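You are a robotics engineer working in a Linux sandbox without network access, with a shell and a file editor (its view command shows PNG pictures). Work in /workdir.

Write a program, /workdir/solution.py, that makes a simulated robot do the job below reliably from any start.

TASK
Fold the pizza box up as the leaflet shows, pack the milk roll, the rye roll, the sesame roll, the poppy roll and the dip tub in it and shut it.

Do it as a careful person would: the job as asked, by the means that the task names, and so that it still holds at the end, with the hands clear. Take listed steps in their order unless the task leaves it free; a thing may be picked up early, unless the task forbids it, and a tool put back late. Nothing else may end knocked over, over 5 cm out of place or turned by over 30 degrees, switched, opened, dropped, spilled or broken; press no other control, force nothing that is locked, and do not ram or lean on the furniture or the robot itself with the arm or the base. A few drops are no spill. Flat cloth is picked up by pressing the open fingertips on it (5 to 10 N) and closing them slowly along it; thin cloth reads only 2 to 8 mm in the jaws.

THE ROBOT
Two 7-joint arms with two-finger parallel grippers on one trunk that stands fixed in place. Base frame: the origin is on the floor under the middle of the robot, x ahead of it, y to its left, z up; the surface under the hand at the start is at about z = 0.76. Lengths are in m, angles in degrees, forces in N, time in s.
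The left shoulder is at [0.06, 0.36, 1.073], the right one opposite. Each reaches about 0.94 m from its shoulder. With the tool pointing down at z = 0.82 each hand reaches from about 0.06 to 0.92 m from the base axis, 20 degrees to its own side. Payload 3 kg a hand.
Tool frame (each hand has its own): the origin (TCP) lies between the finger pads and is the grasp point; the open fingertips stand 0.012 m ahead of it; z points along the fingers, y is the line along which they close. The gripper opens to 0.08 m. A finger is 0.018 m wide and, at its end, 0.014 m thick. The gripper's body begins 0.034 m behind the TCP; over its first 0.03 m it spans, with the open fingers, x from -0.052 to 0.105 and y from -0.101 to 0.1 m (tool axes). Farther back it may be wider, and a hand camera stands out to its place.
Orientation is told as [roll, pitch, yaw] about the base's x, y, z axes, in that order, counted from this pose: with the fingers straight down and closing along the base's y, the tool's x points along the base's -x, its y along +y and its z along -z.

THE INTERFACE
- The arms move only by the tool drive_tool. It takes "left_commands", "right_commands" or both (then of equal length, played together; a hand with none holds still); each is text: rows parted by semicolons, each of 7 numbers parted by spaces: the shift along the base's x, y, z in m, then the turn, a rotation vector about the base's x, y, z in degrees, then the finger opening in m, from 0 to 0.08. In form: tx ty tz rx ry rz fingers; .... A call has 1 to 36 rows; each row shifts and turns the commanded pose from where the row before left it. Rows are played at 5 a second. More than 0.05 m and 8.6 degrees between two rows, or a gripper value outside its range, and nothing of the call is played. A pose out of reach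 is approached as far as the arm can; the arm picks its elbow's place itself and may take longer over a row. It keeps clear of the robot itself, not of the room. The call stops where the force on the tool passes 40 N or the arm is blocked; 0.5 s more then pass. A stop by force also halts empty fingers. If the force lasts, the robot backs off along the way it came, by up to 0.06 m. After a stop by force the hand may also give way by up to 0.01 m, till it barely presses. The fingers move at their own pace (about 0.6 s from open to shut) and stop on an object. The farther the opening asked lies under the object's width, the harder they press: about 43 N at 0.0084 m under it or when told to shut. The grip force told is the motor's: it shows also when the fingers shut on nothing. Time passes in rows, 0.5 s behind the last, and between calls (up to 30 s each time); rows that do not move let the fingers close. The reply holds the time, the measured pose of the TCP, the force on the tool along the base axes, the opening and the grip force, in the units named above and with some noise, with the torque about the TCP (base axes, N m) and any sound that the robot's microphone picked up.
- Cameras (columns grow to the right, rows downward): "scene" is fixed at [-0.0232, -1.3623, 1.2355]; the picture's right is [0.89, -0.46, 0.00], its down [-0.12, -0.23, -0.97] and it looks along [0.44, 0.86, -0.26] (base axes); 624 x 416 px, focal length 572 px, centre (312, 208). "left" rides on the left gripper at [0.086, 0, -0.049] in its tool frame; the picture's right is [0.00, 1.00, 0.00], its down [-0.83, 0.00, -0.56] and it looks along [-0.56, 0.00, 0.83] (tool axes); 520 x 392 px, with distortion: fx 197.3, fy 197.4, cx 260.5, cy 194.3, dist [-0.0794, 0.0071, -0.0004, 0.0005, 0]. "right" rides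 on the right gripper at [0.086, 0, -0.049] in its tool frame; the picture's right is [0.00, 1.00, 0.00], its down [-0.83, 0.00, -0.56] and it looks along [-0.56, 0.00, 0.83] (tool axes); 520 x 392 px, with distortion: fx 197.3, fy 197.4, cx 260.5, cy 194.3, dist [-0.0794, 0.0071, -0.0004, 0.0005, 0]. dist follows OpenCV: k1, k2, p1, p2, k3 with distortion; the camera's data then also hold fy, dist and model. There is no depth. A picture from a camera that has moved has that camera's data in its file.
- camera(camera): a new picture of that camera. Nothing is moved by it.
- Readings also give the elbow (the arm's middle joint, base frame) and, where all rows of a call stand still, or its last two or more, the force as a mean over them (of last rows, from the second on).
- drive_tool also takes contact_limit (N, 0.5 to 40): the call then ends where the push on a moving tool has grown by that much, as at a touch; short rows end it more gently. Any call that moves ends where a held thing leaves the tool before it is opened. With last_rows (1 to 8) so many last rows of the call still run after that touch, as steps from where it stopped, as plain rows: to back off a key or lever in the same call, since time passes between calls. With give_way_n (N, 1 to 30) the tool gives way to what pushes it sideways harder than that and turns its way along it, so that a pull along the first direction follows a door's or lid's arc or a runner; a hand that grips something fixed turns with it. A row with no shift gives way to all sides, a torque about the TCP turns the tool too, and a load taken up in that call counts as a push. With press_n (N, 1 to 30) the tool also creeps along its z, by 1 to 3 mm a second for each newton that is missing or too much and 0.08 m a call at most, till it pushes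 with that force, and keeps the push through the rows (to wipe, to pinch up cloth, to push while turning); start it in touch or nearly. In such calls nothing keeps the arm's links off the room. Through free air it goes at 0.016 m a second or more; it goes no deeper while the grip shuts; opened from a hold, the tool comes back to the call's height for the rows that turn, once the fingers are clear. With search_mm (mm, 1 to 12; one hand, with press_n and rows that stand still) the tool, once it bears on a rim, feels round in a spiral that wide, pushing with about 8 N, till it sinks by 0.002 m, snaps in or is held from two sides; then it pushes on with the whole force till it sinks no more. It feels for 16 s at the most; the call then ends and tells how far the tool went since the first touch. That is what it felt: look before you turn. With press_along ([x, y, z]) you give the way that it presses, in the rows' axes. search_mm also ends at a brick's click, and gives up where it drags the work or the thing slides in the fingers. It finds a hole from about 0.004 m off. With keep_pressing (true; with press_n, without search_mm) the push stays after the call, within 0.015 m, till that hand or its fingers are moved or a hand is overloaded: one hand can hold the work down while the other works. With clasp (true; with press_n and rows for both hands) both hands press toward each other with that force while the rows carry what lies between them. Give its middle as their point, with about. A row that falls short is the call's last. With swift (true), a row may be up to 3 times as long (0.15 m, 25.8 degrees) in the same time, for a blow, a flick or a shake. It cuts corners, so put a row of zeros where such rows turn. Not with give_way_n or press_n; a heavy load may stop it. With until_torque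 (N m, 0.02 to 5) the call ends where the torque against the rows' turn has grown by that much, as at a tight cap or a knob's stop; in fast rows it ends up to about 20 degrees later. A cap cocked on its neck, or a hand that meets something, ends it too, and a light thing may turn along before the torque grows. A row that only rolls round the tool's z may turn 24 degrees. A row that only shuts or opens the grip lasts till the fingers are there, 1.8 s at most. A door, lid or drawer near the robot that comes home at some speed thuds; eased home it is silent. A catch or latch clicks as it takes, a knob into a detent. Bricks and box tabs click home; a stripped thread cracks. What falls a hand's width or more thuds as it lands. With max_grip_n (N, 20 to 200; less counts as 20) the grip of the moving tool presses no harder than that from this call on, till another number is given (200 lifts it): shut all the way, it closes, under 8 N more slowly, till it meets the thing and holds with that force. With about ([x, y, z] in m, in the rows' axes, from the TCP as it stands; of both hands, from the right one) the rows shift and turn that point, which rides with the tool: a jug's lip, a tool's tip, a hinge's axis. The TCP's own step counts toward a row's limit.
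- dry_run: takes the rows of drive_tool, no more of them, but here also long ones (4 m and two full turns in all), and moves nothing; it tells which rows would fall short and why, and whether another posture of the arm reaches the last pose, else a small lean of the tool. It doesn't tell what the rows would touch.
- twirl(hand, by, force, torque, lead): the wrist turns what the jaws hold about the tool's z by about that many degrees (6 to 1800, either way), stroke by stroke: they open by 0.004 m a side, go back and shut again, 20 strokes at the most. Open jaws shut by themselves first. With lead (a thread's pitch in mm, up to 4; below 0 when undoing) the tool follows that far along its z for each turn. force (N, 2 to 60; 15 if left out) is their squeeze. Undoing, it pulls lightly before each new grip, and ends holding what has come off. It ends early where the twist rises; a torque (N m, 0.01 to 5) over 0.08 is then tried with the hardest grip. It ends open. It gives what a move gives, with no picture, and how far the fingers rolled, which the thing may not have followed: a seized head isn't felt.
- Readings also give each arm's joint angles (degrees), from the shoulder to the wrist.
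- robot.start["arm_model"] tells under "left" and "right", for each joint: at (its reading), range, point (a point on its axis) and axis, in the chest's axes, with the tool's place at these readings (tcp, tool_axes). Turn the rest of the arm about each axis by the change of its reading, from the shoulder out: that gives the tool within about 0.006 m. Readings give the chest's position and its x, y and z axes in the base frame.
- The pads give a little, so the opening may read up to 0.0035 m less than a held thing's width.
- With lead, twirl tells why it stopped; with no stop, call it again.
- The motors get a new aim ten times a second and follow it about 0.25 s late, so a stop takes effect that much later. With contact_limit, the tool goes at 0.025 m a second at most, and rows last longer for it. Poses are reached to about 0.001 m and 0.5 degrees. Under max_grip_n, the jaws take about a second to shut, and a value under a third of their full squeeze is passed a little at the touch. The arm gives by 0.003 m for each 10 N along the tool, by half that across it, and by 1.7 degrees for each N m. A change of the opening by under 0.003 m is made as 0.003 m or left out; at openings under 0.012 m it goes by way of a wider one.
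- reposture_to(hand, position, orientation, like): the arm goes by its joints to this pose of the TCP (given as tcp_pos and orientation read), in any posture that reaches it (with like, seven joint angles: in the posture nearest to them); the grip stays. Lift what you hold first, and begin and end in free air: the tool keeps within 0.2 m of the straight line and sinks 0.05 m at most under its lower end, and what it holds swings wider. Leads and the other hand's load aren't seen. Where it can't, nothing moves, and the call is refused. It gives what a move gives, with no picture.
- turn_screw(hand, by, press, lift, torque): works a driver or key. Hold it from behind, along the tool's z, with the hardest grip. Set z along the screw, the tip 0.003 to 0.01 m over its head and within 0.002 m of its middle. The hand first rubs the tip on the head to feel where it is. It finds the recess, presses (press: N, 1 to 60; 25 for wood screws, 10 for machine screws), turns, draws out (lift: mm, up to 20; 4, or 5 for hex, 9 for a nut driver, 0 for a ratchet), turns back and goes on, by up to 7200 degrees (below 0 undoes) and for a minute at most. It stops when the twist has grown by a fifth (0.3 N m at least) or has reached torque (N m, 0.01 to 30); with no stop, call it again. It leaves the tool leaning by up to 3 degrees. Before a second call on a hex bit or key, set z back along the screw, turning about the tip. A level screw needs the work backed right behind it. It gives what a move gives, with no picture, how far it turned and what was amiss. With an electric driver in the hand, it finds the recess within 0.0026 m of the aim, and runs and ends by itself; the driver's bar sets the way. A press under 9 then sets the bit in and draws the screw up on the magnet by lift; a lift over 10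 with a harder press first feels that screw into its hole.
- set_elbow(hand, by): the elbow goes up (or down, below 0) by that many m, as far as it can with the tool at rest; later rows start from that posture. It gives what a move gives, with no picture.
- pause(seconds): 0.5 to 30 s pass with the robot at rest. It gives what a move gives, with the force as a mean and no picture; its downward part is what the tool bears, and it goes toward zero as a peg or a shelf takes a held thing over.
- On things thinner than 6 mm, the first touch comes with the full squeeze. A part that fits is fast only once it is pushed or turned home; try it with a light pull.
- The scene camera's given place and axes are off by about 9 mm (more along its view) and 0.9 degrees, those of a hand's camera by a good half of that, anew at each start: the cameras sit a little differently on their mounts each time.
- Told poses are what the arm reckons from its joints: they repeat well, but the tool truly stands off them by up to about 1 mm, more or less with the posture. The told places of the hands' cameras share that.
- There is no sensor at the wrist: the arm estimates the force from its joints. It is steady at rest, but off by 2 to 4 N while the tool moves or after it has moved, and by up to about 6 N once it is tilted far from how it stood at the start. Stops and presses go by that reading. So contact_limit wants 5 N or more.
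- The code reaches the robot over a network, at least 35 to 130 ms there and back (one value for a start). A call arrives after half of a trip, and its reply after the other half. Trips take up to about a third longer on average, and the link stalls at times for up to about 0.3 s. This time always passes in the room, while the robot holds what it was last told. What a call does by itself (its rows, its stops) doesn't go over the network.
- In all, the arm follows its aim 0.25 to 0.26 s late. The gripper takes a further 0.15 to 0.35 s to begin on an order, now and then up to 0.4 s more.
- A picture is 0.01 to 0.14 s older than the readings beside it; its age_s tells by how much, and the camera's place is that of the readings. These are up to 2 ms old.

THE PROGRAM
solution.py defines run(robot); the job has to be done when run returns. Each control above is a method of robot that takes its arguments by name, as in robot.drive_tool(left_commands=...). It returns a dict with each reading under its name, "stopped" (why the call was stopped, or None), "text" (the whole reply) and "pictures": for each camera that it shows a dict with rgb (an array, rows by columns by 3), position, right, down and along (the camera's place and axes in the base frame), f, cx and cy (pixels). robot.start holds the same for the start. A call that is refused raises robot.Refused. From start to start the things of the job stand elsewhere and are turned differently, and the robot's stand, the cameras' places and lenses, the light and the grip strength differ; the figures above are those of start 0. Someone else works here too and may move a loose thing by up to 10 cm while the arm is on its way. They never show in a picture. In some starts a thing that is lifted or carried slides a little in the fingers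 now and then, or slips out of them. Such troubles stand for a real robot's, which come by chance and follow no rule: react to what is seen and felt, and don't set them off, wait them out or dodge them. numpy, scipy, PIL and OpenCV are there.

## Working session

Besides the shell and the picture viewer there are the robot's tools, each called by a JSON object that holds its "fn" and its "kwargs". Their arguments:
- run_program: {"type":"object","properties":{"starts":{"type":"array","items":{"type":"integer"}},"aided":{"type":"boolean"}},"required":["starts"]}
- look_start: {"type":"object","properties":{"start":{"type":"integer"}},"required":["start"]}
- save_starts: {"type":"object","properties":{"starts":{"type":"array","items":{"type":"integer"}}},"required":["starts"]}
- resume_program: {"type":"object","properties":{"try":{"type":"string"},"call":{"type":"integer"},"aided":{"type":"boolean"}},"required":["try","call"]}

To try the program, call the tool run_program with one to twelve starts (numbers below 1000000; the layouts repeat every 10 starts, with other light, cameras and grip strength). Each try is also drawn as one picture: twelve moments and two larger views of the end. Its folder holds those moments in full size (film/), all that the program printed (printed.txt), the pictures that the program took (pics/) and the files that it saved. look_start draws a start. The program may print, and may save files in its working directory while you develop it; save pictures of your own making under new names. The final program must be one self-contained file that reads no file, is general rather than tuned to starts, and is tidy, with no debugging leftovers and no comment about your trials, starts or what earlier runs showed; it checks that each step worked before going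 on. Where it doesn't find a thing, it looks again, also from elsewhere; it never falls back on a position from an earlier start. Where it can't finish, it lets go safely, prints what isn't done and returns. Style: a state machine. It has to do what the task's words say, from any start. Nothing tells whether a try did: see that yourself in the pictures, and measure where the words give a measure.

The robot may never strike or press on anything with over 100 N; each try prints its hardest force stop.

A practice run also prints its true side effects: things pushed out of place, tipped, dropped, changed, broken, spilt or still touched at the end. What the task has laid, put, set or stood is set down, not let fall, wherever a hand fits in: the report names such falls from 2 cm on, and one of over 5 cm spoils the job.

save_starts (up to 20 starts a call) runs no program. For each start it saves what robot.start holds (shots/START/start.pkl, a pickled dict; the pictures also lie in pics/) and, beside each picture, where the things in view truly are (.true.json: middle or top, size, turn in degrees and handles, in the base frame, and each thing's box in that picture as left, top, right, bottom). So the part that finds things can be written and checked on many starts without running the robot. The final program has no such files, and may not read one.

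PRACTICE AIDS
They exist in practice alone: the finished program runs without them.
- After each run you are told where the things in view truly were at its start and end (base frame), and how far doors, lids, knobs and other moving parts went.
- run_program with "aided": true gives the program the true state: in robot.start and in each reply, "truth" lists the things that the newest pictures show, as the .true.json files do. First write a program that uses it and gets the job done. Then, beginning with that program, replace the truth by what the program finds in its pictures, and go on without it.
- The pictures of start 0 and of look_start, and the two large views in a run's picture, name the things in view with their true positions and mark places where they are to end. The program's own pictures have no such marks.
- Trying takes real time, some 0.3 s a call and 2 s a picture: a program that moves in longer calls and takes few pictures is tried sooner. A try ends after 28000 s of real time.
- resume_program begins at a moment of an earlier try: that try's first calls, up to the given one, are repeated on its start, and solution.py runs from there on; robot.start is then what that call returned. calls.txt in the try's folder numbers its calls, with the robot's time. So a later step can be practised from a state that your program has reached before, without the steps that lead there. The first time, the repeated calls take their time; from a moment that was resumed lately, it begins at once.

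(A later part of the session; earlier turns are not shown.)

```bash
cd /workdir; wc -l fin/*.py dev/*.py mk.py; cat mk.py; cat fin/a_geom.py fin/b_box.py
```

```text
   118 fin/a_geom.py
   111 fin/b_box.py
   329 fin/c_see.py
   137 fin/d_arms.py
   410 fin/e_job.py
   177 fin/f_lid.py
   111 fin/g_pack.py
    93 fin/h_shut.py
    21 dev/dry.py
    14 dev/dry_stubs.py
    22 dev/e1.py
    13 dev/e2.py
    32 dev/e3.py
    24 dev/e4.py
    27 dev/e5.py
    29 dev/e6.py
    33 dev/e7.py
    31 dev/e8.py
    61 dev/fake.py
   102 dev/harness.py
    78 dev/kin.py
    84 dev/lib0.py
   117 dev/lib1.py
    55 dev/model.py
     8 dev/r1.py
     4 dev/r2.py
    63 dev/steps1.py
    44 dev/steps2.py
    72 dev/steps3.py
    63 dev/steps4.py
    14 dev/tl.py
    12 mk.py
  2509 total
"""mk.py [final] [RESUME=run@call] [STOP=state] [CHEAT=1] [SAVE=1] [VERBOSE=0] [RETRY=1]"""
import sys, glob, base64, subprocess
src = ''.join(open(f).read() for f in sorted(glob.glob('/workdir/fin/*.py')))
if 'final' not in sys.argv:
    o = dict(RESUME='', STOP='', CHEAT='0', SAVE='1', VERBOSE='1', RETRY='0', TRACE='0', EXP=''); o.update(a.split('=') for a in sys.argv[1:]); call = 0; blob = ''
    if o['RESUME']:
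        run, call = o['RESUME'].split('@'); call = int(call)
        f = glob.glob('/workdir/runs/%s*/**/state%03d.pkl' % (run, call), recursive=True)[0]; blob = base64.b64encode(open(f, 'rb').read()).decode(); print('resume', f)
    src += '\n\nRESUME = %r\nCALL0 = %d\nSTOP = %r\n' % (blob, call, o['STOP']) + ''.join('%s = %s\n' % (k, o[k]) for k in ('CHEAT', 'SAVE', 'VERBOSE', 'RETRY', 'TRACE')) + open('/workdir/dev/harness.py').read()
if 'final' not in sys.argv and o['EXP']: src += open('/workdir/tmp/%s.py' % o['EXP']).read()
open('/workdir/solution.py', 'w').write(src)
subprocess.run([sys.executable, '-c', 'import solution'], cwd='/workdir')
"""Folds the pizza box, packs four rolls and the dip tub in it and shuts it."""
import re
from collections import Counter

import cv2
import numpy as np
from scipy.optimize import least_squares, linear_sum_assignment
from scipy.spatial.transform import Rotation

LEFT, RIGHT = 'left', 'right'
HANDS = (LEFT, RIGHT)
TABLE_Z = 0.76
SHOULDER = (0.06, 0.36)
TIP = 0.012
TOOL_DOWN = np.diag([-1.0, 1.0, -1.0])


class Failed(Exception):
    """A step cannot be finished."""


# ---------------------------------------------------------------- geometry

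def vec(*a):
    return np.array(a, float)


def sin(degrees):
    return np.sin(np.radians(degrees))


def cos(degrees):
    return np.cos(np.radians(degrees))


def unit(a):
    return a / np.maximum(np.linalg.norm(a, axis=-1, keepdims=True), 1e-12)


def turn(axis, degrees):
    return Rotation.from_rotvec(np.radians(degrees) * unit(vec(*axis))).as_matrix()


def wrap(degrees, near=0.0):
    return (degrees - near + 180) % 360 - 180 + near


class Pose:
    """A hand: its TCP, its lean from upright, its yaw (not wrapped) and its opening."""

    def __init__(self, p, lean, yaw, width):
        self.p, self.lean, self.yaw, self.width = vec(*p), lean, yaw, width
        self.axes = lean @ turn((0, 0, 1), yaw) @ TOOL_DOWN

    @staticmethod
    def from_axes(p, axes, near, width):
        back = -axes[:, 2]
        hinge = np.cross((0, 0, 1), back)
        lean = turn(hinge, np.degrees(np.arctan2(np.linalg.norm(hinge), back[2])))
        flat = lean.T @ axes @ TOOL_DOWN
        return Pose(p, lean, wrap(np.degrees(np.arctan2(flat[1, 0], flat[0, 0])), near), width)

    def moved(self, shift):
        return Pose(self.p + shift, self.lean, self.yaw, self.width)

    def raised(self, dz):
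        return self.moved(vec(0, 0, dz))

    def opened(self, width):
        return Pose(self.p, self.lean, self.yaw, width)

    def carried(self, start, goal):
        """This pose, if it rides along with a frame from `start` to `goal`."""
        swing = goal.axes @ start.axes.T
        return Pose(goal.world(start.local(self.p)), swing @ self.lean @ swing.T, self.yaw + goal.angle - start.angle, self.width)

    def rows_to(self, other, step, swing):
        lean = np.degrees(Rotation.from_matrix(other.lean @ self.lean.T).magnitude())
        rows = max(np.linalg.norm(other.p - self.p) / step, (abs(other.yaw - self.yaw) + lean) / swing)
        return max(1, int(np.ceil(rows - 1e-6)))

    def toward(self, other, share):
        swing = Rotation.from_matrix(other.lean @ self.lean.T).as_rotvec()
        return Pose(self.p + share * (other.p - self.p), Rotation.from_rotvec(share * swing).as_matrix() @ self.lean,
                    self.yaw + share * (other.yaw - self.yaw), other.width)


class Frame:
    """A frame on the table. In the box's frame +y is the front and +x the side far from the robot at first."""

    def __init__(self, x, y, angle):
        self.x, self.y, self.angle = x, y, angle
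        self.origin, self.axes = vec(x, y, TABLE_Z), turn((0, 0, 1), angle)

    def world(self, points):
        return self.origin + np.asarray(points, float) @ self.axes.T

    def local(self, points):
        return (np.asarray(points, float) - self.origin) @ self.axes

    def way(self, *direction):
        return self.axes @ vec(*direction)

    def toward(self, other, share):
        return Frame(*((1 - share) * vec(self.x, self.y, self.angle) + share * vec(other.x, other.y, other.angle)))

    def turned(self, angle, about):
        pivot = self.world(about)
        return Frame(*(pivot + turn((0, 0, 1), angle) @ (self.origin - pivot))[:2], self.angle + angle)

    def pose(self, at, yaw, lean_x=0.0, lean_y=0.0, width=0.0, on=(0, 0, 0)):
        """The point `on` (tool axes, from between the fingertips) lies at `at`; the wrist leans toward +x and +y."""
        lean = self.axes @ turn((1, 0, 0), -lean_y) @ turn((0, 1, 0), lean_x) @ self.axes.T
        pose = Pose(self.world(at), lean, self.angle + yaw, width)
        return pose.moved(-pose.axes @ (vec(*on) + vec(0, 0, TIP)))


BASE = Frame(0.0, 0.0, 0.0)


# ---------------------------------------------------------------- the box

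CARD = 0.003
HALF_X, HALF_Y, WALL = 0.0915, 0.0965, 0.053
NEAR, FAR = -1, 1
FRONT, BACK = 1, -1


def both_ways(*half):
    return list(half) + [(u, -v) for u, v in half[::-1]]


def cut_blank():
    """Panel: parent, hinge point and direction away from the hinge (in the parent), outline (away from, along the hinge)."""
    cut = {'base': (None, None, None, both_ways((-HALF_Y, HALF_X), (HALF_Y, HALF_X))),
           'front wall': ('base', (HALF_Y, 0), (1, 0), both_ways((0, HALF_X), (WALL, HALF_X))),
           'wall top': ('front wall', (WALL, 0), (1, 0), both_ways((0, 0.089), (0.007, 0.089))),
           'inner wall': ('wall top', (0.007, 0), (1, 0), both_ways((0, 0.089), (0.051, 0.0868))),
           'back wall': ('base', (-HALF_Y, 0), (-1, 0), both_ways((0, HALF_X), (WALL, HALF_X))),
           'lid': ('back wall', (WALL, 0), (1, 0), both_ways((0, 0.088), (0.184, 0.088))),
           'flap': ('lid', (0.184, 0), (1, 0), both_ways((0, 0.0832), (0.0455, 0.071)))}
    ear = ((0, 0.002), (0.0593, 0.002), (0.0593, 0.0415), (0.042, 0.0515), (0, 0.0515))
    wing = ((0, 0.0052), (0.015, 0.0115), (0.03, 0.0275), (0.039, 0.0432), (0.045, 0.058), (0.045, 0.158), (0, 0.178))
    for side in (NEAR, FAR):
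        cut['side', side] = ('base', (0, side * HALF_X), (0, side), both_ways((0, 0.093), (WALL, 0.093)))
        cut['wing', side] = ('lid', (0, -side * 0.088), (0, -side), [(u, side * v) for u, v in wing])
        for end in (FRONT, BACK):
            way = -side * end
            cut['ear', side, end] = (('side', side), (0, way * 0.093), (0, way), [(u, -way * v) for u, v in ear])
    return cut


CUT = cut_blank()


class Panel:
    """A panel in the box's frame: u leads away from its hinge, v along it, n is its inner face's normal."""

    def __init__(self, origin, u, v, n, outline):
        self.origin, self.u, self.v, self.n, self.outline = origin, u, v, n, np.array(outline, float)

    def at(self, u, v=0.0, n=0.0):
        return self.origin + np.multiply.outer(u, self.u) + np.multiply.outer(v, self.v) + n * self.n

    def covers(self, points):
        u, v = (points - self.origin) @ self.u, (points - self.origin) @ self.v
        corners = self.outline
        edges = np.roll(corners, -1, 0) - corners
        sides = edges[:, 0] * (v[:, None] - corners[:, 1]) - edges[:, 1] * (u[:, None] - corners[:, 0])
        return (sides >= 0).all(1) | (sides <= 0).all(1)

    def crosses(self, eye, points):
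        """Whether the rays from the eye through the points meet the panel."""
        rays = points - eye
        reach = (self.origin - eye) @ self.n / (rays @ self.n + 1e-12)
        return (reach > 0) & self.covers(eye + reach[:, None] * rays)


def fold(angles):
    """All panels, with the creases at these angles."""
    panels = {'base': Panel(vec(0, 0, CARD / 2), vec(0, 1, 0), vec(1, 0, 0), vec(0, 0, 1), CUT['base'][3])}
    for name, (parent, hinge, away, outline) in CUT.items():
        if parent:
            p, c, s = panels[parent], cos(angles.get(name, 0.0)), sin(angles.get(name, 0.0))
            u, v = away[0] * p.u + away[1] * p.v, away[0] * p.v - away[1] * p.u
            panels[name] = Panel(p.at(*hinge), c * u + s * p.n, v, c * p.n - s * u, outline)
    return panels


def edge_samples(outline, spacing=0.007):
    """Rows of u, v and the outward direction, all round an outline."""
    corners, rows = np.array(outline, float), []
    for a, b in zip(corners, np.roll(corners, -1, 0)):
        count = max(1, round(np.linalg.norm(b - a) / spacing))
        out = unit(vec(b[1] - a[1], a[0] - b[0]))
        out *= np.sign(out @ (a - corners.mean(0)))
        rows += [(*(a + (b - a) * (i + 0.5) / count), *out) for i in range(count)]
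    return np.array(rows)


EDGES = {name: edge_samples(cut[3]) for name, cut in CUT.items()}
EDGE_OWNERS = np.concatenate([[i] * len(rows) for i, rows in enumerate(EDGES.values())])


def edge_points(panels):
    return np.vstack([panels[name].at(rows[:, 0], rows[:, 1]) for name, rows in EDGES.items()])


def finger_points(width=0.0, fingers=(-1, 1)):
    """Points on the fingers' surface, in tool axes from between the fingertips."""
    ring = ((-1, 0), (0, 0), (1, 0), (-1, 0.5), (1, 0.5), (-1, 1), (-0.5, 1), (0, 1), (0.5, 1), (1, 1))
    return np.array([(a * np.interp(d, (0, 0.046), (0.009, 0.0105)),
                      finger * (width / 2 + b * np.interp(d, (0, 0.036), (0.014, 0.0264))), -d)
                     for d in np.linspace(0, 0.046, 47) for finger in fingers for a, b in ring])


def against(frame, panel, at, yaw, lean_x=0.0, lean_y=0.0, gap=0.0, width=0.0, fingers=(-1, 1), way=None):
    """Fingertips at `at`, moved along `way` (else outward) till the fingers just touch the panel's outer face."""
    way = -panel.n if way is None else vec(*way)
    points = at + finger_points(width, fingers) @ BASE.pose(at, yaw, lean_x, lean_y).axes.T
    depth = ((points - panel.origin) @ panel.n + CARD / 2) / -(way @ panel.n)
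    over = panel.covers(points + depth[:, None] * way)
    return frame.pose(at + ((depth[over] if over.any() else depth).max() + gap) * way, yaw, lean_x, lean_y, width)


def pinch(frame, at, back, camera, width=0.0, out=0.0):
    """The TCP lies at `at`, or `out` from there; the wrist and the camera lie in these two directions."""
    axes = frame.axes @ np.column_stack([camera, np.cross(camera, back), -back])
    return Pose.from_axes(frame.world(at + out * back), axes, 0, width)
```

```bash
cd /workdir; cat fin/c_see.py
```

```text
# ---------------------------------------------------------------- seeing

def robot_spheres(readings):
    """Spheres (x, y, z, radius) that cover both hands and forearms."""
    spheres = []
    for hand in HANDS:
        tcp, half = vec(*readings[hand + '_tcp_pos']), readings[hand + '_gripper_width'] / 2
        axes = Rotation.from_euler('xyz', readings[hand + '_orientation'], degrees=True).as_matrix() @ TOOL_DOWN
        parts = [((0, y, -0.062), 0.036) for y in np.linspace(-0.085, 0.085, 9)]
        parts += [((0, side * (half + y), z), r) for side in (-1, 1)
                  for y, z, r in ((0.006, 0.004, 0.017), (0.009, -0.01, 0.018), (0.013, -0.026, 0.021))]
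        parts += [((0, 0, z), 0.055) for z in (-0.11, -0.15, -0.2)] + [((0.088, 0, -0.062), 0.03)]
        spheres += [(*(tcp + axes @ at), radius) for at, radius in parts]
        wrist, elbow = tcp - 0.21 * axes[:, 2], vec(*readings[hand + '_elbow'])
        spheres += [(*(wrist + share * (elbow - wrist)), 0.085) for share in np.linspace(0.15, 1, 7)]
    return np.array(spheres)


def tints(rgb):
    """Warmth (red over blue), redness (red over green) and lightness, as logarithms."""
    red, green, blue = np.moveaxis(np.log(rgb), -1, 0)
    return np.stack([red - blue, red - green, red], -1)


class View:
    """A hand camera's picture, with the table's colour as white. `mount` corrects the camera's told place."""

    def __init__(self, hand, picture, spheres, mount, table_edge):
        self.hand, self.picture, self.mount, self.table_edge = hand, picture, mount, table_edge
        self.told = np.array([picture['right'], picture['down'], picture['along']], float)
        self.rgb = picture['rgb'].astype(np.float32) + 4
        self.spheres = spheres[np.linalg.norm(spheres[:, :3] - picture['position'], axis=1) > spheres[:, 3] + 0.01]
        top = self.rgb[:len(self.rgb) * 2 // 3].reshape(-1, 3)
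        self.rgb /= np.median(top[top[:, 2] >= np.percentile(top[:, 2], 88)], 0)

    def eye(self, mount=None):
        mount = self.mount if mount is None else mount
        return self.picture['position'] + mount[:3] @ self.told, Rotation.from_rotvec(mount[3:]).as_matrix().T @ self.told

    def project(self, points, mount=None):
        place, axes = self.eye(mount)
        seen, lens = (points - place) @ axes.T, self.picture
        x, y = (seen[..., i] / np.maximum(seen[..., 2], 1e-3) for i in (0, 1))
        k1, k2, p1, p2, k3 = lens.get('dist', (0, 0, 0, 0, 0))
        r2 = np.minimum(x * x + y * y, 4.0)
        gain = 1 + r2 * (k1 + r2 * (k2 + r2 * k3))
        x, y = (x * gain + 2 * p1 * x * y + p2 * (r2 + 2 * x * x) * (r2 < 4),
                y * gain + 2 * p2 * x * y + p1 * (r2 + 2 * y * y) * (r2 < 4))
        return np.stack([lens['f'] * x + lens['cx'], lens.get('fy', lens['f']) * y + lens['cy']], -1)

    def shows(self, points, margin=6):
        """Whether the points lie in the picture and are not hidden by the robot."""
        place, axes = self.eye()
        pixels, (rows, columns) = self.project(points), self.rgb.shape[:2]
        inside = (pixels > margin).all(-1) & (pixels < vec(columns, rows) - margin).all(-1)
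        rays, centres = unit(points - place), self.spheres[:, :3] - place
        along = rays @ centres.T
        hidden = (along > 0) & ((centres ** 2).sum(1) - along ** 2 < self.spheres[:, 3] ** 2)
        return inside & (rays @ axes[2] > 0.4) & ~hidden.any(-1)

    def has_table_behind(self, points):
        """Only there can card be told from what lies behind it: the floor has nearly its colour."""
        place = self.eye()[0]
        behind = place + (points - place) * (place[2] - TABLE_Z) / np.maximum(place[2] - points[:, 2:], 1e-3)
        return (behind[:, 0] > self.table_edge + 0.008) & (np.linalg.norm(behind - points, axis=1) < 0.4)

    @staticmethod
    def sample(image, pixels):
        flat = pixels.reshape(-1, pixels.shape[-2], 2).astype(np.float32)
        values = cv2.remap(image, flat[..., 0], flat[..., 1], cv2.INTER_LINEAR, borderMode=cv2.BORDER_REPLICATE)
        return values.reshape(pixels.shape[:-1] + image.shape[2:])


def silhouette(view, frame, angles):
    """The edge samples that outline the box in a view: their numbers, places and outward directions (box frame)."""
    panels, eye = fold(angles), frame.local(view.eye()[0])
    points = edge_points(panels)
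    flat = np.vstack([np.outer(rows[:, 2], panels[name].u) + np.outer(rows[:, 3], panels[name].v)
                      for name, rows in EDGES.items()])
    normals = np.array([panels[name].n for name in EDGES])[EDGE_OWNERS]
    out = unit(np.cross(points - eye, np.cross(flat, normals)))
    out *= np.where((out * flat).sum(1) < 0, -1, 1)[:, None]
    lips = out * (CARD / 2 * np.abs((out * normals).sum(1)))[:, None]
    free = view.shows(frame.world(points)) & view.has_table_behind(frame.world(points))
    for step in (0.0008, 0.005):
        for panel in panels.values():
            free &= ~panel.crosses(eye, points + lips + step * out)
    return np.flatnonzero(free), lips[free], out[free], points[free]


def find_edges(view, frame, angles, reach):
    """Where card meets table near the box's outline: sample numbers, lips, pixels, normals, and which were found."""
    numbers, lips, out, points = silhouette(view, frame, angles)
    if not len(numbers):
        return numbers, lips, np.zeros((0, 2)), np.zeros((0, 2)), np.zeros(0, bool)
    along = np.cross(out, unit(points - frame.local(view.eye()[0])))
    pixels = view.project(frame.world(points + lips))
    tangents = unit(view.project(frame.world(points + lips + 0.001 * along)) - pixels)
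    normals = tangents[:, ::-1] * (1, -1)
    normals *= np.sign(((view.project(frame.world(points + lips + 0.001 * out)) - pixels) * normals).sum(1))[:, None]
    steps = np.arange(-reach - 3, reach + 3.1, 0.5)
    line = pixels[:, None] + steps[:, None] * normals[:, None]
    rgb = np.mean([view.sample(view.rgb, line + side * tangents[:, None]) for side in (-1.2, 0, 1.2)], 0)
    card = rgb[..., 0] - rgb[..., 2]
    inner = sum(card[:, i:i - 12] for i in range(4)) / 4
    outer = sum(card[:, i:len(steps) - 12 + i] for i in range(9, 13)) / 4
    drop = np.where((outer < 0.55 * inner) & (tints(rgb)[:, 2:-10, 0] > 0.3), inner - outer, 0)
    best, each = np.argmax(drop * (1 - 0.3 * np.abs(steps[6:-6]) / reach), 1), np.arange(len(numbers))
    high, low = inner[each, best], outer[each, best]
    window = card[each[:, None], best[:, None] + np.arange(13)]
    share = np.clip((window - low[:, None]) / np.maximum(high - low, 0.01)[:, None], 0, 1)
    offset = steps[best] + 0.5 * (share.sum(1) - 0.5)
    return numbers, lips, pixels + offset[:, None] * normals, normals, drop[each, best] > 0.08


def fit_box(views, frame, angles, creases=(), calibrate=(), reaches=(9, 5, 3)):
    """Fits the box's place and these creases (and the cameras' mounts) to the outline in the views."""
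    mounts = {view.hand: view.mount for view in views if view.hand in calibrate}
    prior = np.concatenate([[frame.x, frame.y, frame.angle], [angles.get(name, 0.0) for name in creases], *mounts.values()])
    spread = np.concatenate([[0.02, 0.02, 8], [15] * len(creases), *[[0.005] * 3 + [0.01] * 3] * len(mounts)])

    def unpack(z):
        values = prior + spread * z
        return (Frame(*values[:3]), {**angles, **dict(zip(creases, values[3:]))},
                dict(zip(mounts, values[3 + len(creases):].reshape(-1, 6))))

    def misfit(z):
        place, bends, trial = unpack(z)
        points = edge_points(fold(bends))
        errors = [((view.project(place.world(points[numbers] + lips), trial.get(view.hand)) - pixels) * normals).sum(1)[found]
                  for view, (numbers, lips, pixels, normals, found) in zip(views, edges)]
        return np.concatenate([*errors, z])

    z = np.zeros(len(prior))
    for reach in reaches:
        edges = [find_edges(view, *unpack(z)[:2], reach) for view in views]
        z = least_squares(misfit, z, loss='cauchy', f_scale=reach / 5, max_nfev=20).x
        for hand, mount in unpack(z)[2].items():
            mounts[hand][:] = mount
    return unpack(z)[:2]


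def agreement(views, frame, angles, names=EDGES):
    """How many outline samples of these panels the views confirm, and how many they could."""
    wanted = [i for i, name in enumerate(EDGES) if name in names]
    confirmed = total = 0
    for view in views:
        numbers, lips, pixels, _, found = find_edges(view, frame, angles, 3)
        expected = view.project(frame.world(edge_points(fold(angles))[numbers] + lips))
        mine = np.isin(EDGE_OWNERS[numbers], wanted)
        confirmed += (mine & found & (np.linalg.norm(pixels - expected, axis=1) < 2)).sum()
        total += mine.sum()
    return confirmed, total


def agrees(views, frame, angles, share, names=EDGES):
    confirmed, total = agreement(views, frame, angles, names)
    return confirmed >= share * total - 4


def measure_box(views, frame, angles, creases):
    """Fits the box, and sweeps each of these creases in case it stands far from where it should."""
    fitted, bends = fit_box(views, frame, angles, creases)
    angles = dict(angles)

    def merit(name, angle):
        confirmed, total = agreement(views, fitted, {**bends, name: angle})
        return confirmed - 0.3 * total

    for name in creases:
        best = max(np.arange(-36, 125, 4), key=lambda angle: merit(name, angle))
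        if merit(name, best) > merit(name, bends[name]) + 8:
            angles[name] = best
            fitted, bends = fit_box(views, fitted, angles, creases)
    return fitted, bends


def search_box(views, frame, angles, shift, swing):
    """The place within `shift` and `swing` of a frame where the box's outline parts card from table best."""
    grid = np.arange(-shift, shift + 1e-6, 0.012)
    places = np.stack(np.meshgrid(frame.x + grid, frame.y + grid, [TABLE_Z]), -1).reshape(-1, 1, 3).astype(np.float32)
    turns = frame.angle + np.arange(-swing, swing + 1e-6, 4.0)
    scores = np.zeros((len(turns), len(places)))
    for view in views:
        bright = view.rgb[..., 0] > 0.45 * np.percentile(view.rgb[..., 0], 80)
        warm = tints(view.rgb)[..., 0] > 0.3
        colour = cv2.GaussianBlur(bright * np.where(warm, 1, -1).astype(np.float32), (0, 0), 2)
        colour[[0, -1]], colour[:, [0, -1]] = 0, 0
        if any(angles.values()):
            _, _, out, points = silhouette(view, frame, angles)
        else:
            points, out = flat_outline()
        keep = slice(0, None, max(1, len(points) // 60))
        for i, angle in enumerate(turns if len(points) else ()):
            inner, outer = (view.sample(colour, view.project(places + (points + step * out)[keep] @ turn((0, 0, 1), angle).T))
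                            for step in (-0.012, 0.012))
            scores[i] += np.minimum(inner, -outer).sum(1)
    i, k = np.unravel_index(scores.argmax(), scores.shape)
    return Frame(float(places[k, 0, 0]), float(places[k, 0, 1]), wrap(turns[i]))


def flat_outline():
    panels = fold({})
    points = edge_points(panels)
    out = np.vstack([np.outer(rows[:, 2], panels[name].u) + np.outer(rows[:, 3], panels[name].v) for name, rows in EDGES.items()])
    free = ~np.any([panel.covers(points + 0.012 * out) for panel in panels.values()], 0)
    return points[free], out[free]


def find_table_edge(views, box):
    """The x of the table's near edge: the step from dark floor to bright top."""
    xs, found = np.arange(0.2, box.x, 0.001), []
    for view in views:
        for y in box.y + np.arange(-0.35, 0.2, 0.02):
            points = np.column_stack([xs, np.full((len(xs), 2), (y, TABLE_Z))])
            blue, shown = view.sample(view.rgb, view.project(points))[:, 2], view.shows(points)
            rise = (blue[12:] - blue[:-12]) * (blue[12:] > 2.2 * blue[:-12]) * shown[12:] * shown[:-12]
            i = rise.argmax()
            if rise[i] > 0.35:
                found.append(xs[i + np.argmax(blue[i:] > blue[i] + rise[i] / 2)])
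    if len(found) < 10 or np.median(np.abs(found - np.median(found))) > 0.005:
        raise Failed("the table's edge is not seen")
    return float(np.median(found))


TUB = 'dip tub'
ROLLS = {'milk roll': (0.66, 0.17, -0.1), 'rye roll': (0.95, 0.4, -0.7),
         'sesame roll': (1.04, 0.36, -0.28), 'poppy roll': (0.96, 0.27, -0.23)}
GOODS = (*ROLLS, TUB)
BOARD, PIXEL = 0.008, 0.002


class Good(Frame):
    """Where a roll or the tub lies, and the height of what it lies on."""

    def __init__(self, x, y, angle, floor):
        super().__init__(x, y, angle)
        self.floor = floor


def circle(radius, height=0.0, count=36):
    turns = np.arange(count) * 360 / count
    return np.column_stack([radius * cos(turns), radius * sin(turns), np.full(count, height)])


def cushion():
    """Points on a roll: a flattened ball, squarish from above."""
    round_, up = np.meshgrid(np.arange(0, 360, 6), np.arange(-80, 81, 10))
    wide, tall = ((np.abs(cos(angle)) ** power + np.abs(sin(angle)) ** power) ** (-1 / power)
                  for angle, power in ((round_, 3.3), (up, 2.7)))
    radius = 0.0253 * wide * tall * cos(up)
    return np.stack([radius * cos(round_), radius * sin(round_), 0.012 + 0.0138 * tall * sin(up)], -1).reshape(-1, 3)


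class Sorter:
    """Finds the goods in a view. A roll is warmer than all that lies round it; the tub has a white label in a red rim."""

    def __init__(self, view):
        self.view, self.eye = view, view.eye()[0]
        self.tint = cv2.GaussianBlur(tints(view.rgb), (0, 0), 0.8)
        self.warm = cv2.medianBlur(self.tint[..., 0] + 0.25 * self.tint[..., 2], 5)
        self.pale = -self.tint[..., 1]

    def colour(self, points):
        return np.median(self.view.sample(self.tint, self.view.project(points)[None])[0], 0)

    def fit(self, is_tub, good):
        """The place near a guess where the outline of a roll or of the tub's label follows an edge best, and how well."""
        view, eye = self.view, self.eye
        level, surface = (self.pale, circle(0.0212, 0.0256, 60)) if is_tub else (self.warm, cushion())
        ray = good.world((0, 0, good.floor + 0.015)) - eye
        pixel, across = np.linalg.norm(ray) / view.picture['f'], unit(np.cross(ray, (1, 0, 0)))
        out = circle(1, count=48)[:, :2] @ np.array([across, np.cross(unit(ray), across)])
        for step, swings in ((0.0018, np.arange(0, 90, 15)), (0.0005, np.arange(-12, 13, 4))):
            grid, gap, fits = step * np.arange(-4, 5), max(step, 1.4 * pixel), []
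            shifts = np.stack(np.meshgrid(grid, grid, [0]), -1).reshape(-1, 1, 3)
            for angle in good.angle + swings:
                points = Frame(good.x, good.y, angle).world(surface + (0, 0, good.floor))
                rim = points[((points - eye) @ out.T / ((points - eye) @ ray)[:, None]).argmax(0)]
                inner, outer = (view.sample(level, view.project(rim + shifts + side * gap * out)) for side in (-1, 1))
                drops = (inner - outer)[:, view.shows(rim, 2)]
                scores = np.tanh(drops / 0.25).sum(1)
                i = scores.argmax()
                fits.append((scores[i], np.tanh(drops[i] / 0.06).sum() / len(out),
                             Good(*(good.origin + shifts[i, 0])[:2], angle, good.floor)))
            _, quality, good = max(fits, key=lambda fit: fit[0])
        return good, quality

    def find(self, is_tub, low, high, box):
        """The rolls, or the tubs, between two corners, each with its colour."""
        view = self.view
        axes = (np.arange(a - 0.036, b + 0.036, PIXEL) for a, b in zip(low, high))
        points = np.stack(np.meshgrid(*axes, TABLE_Z + 0.024), -1)[:, :, 0]
        plan = view.sample(self.pale if is_tub else self.warm, view.project(points))
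        inner, outer = (0.012, 0.024) if is_tub else (0.018, 0.036)
        merit = np.tanh((np.percentile(around(plan, inner), 25, 0) - around(plan, outer)) / 0.1).mean(0)
        merit *= around(view.shows(points, 2).astype(np.float32), 0.024).mean(0) > 0.8
        merit *= (points[..., :2] >= low).all(-1) & (points[..., :2] <= high).all(-1) & (unit(self.eye - points)[..., 2] > 0.55)
        merit = cv2.GaussianBlur(merit, (0, 0), 0.7) + 0.01 * cv2.distanceTransform(np.uint8(merit > 0.8), cv2.DIST_L2, 3)
        while merit.max() > 0.8:
            point = points.reshape(-1, 3)[merit.argmax()]
            merit[np.linalg.norm(points - point, axis=-1) < 0.036] = 0
            in_box = box is not None and (np.abs(box.local(point)[:2]) < (HALF_X, HALF_Y)).all()
            floor = CARD if in_box else BOARD if self.colour(point + circle(0.036, -0.008))[0] > 0.3 else 0.0
            good, quality = self.fit(is_tub, Good(*point[:2], 0, floor))
            if quality > 0.6:
                yield good, self.colour(good.world(np.vstack([circle(r, floor + 0.022) for r in (0.006, 0.012, 0.017)])))

    def goods(self, low, high, box, known):
        """The goods between two corners by name. Rolls are told apart by their colour and by where they were last seen."""
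        rolls = list(self.find(False, low, high, box))
        costs = np.zeros((len(ROLLS), len(rolls)))
        for i, (name, colour) in enumerate(ROLLS.items()):
            for k, (roll, seen) in enumerate(rolls):
                misfit = np.linalg.norm((seen - colour) / (0.1, 0.04, 0.2))
                stayed = name in known and np.linalg.norm(known[name].origin - roll.origin) < 0.02
                escaped = name in known and known[name].floor == CARD != roll.floor
                costs[i, k] = 0 if escaped else min(0, misfit - 4 - 3 * stayed)
        found = {GOODS[i]: rolls[k][0] for i, k in zip(*linear_sum_assignment(costs)) if costs[i, k] < 0}
        found.update([(TUB, tub) for tub, seen in self.find(True, low, high, box) if seen[0] < 0.4][:1])
        return found


def around(plan, radius):
    """For each pixel of a plan, its values on a circle round it."""
    shifts = (np.float32([[1, 0, x], [0, 1, y]]) for x, y, _ in circle(radius / PIXEL, count=18))
    return np.array([cv2.warpAffine(plan, shift, plan.shape[1::-1]) for shift in shifts])
```

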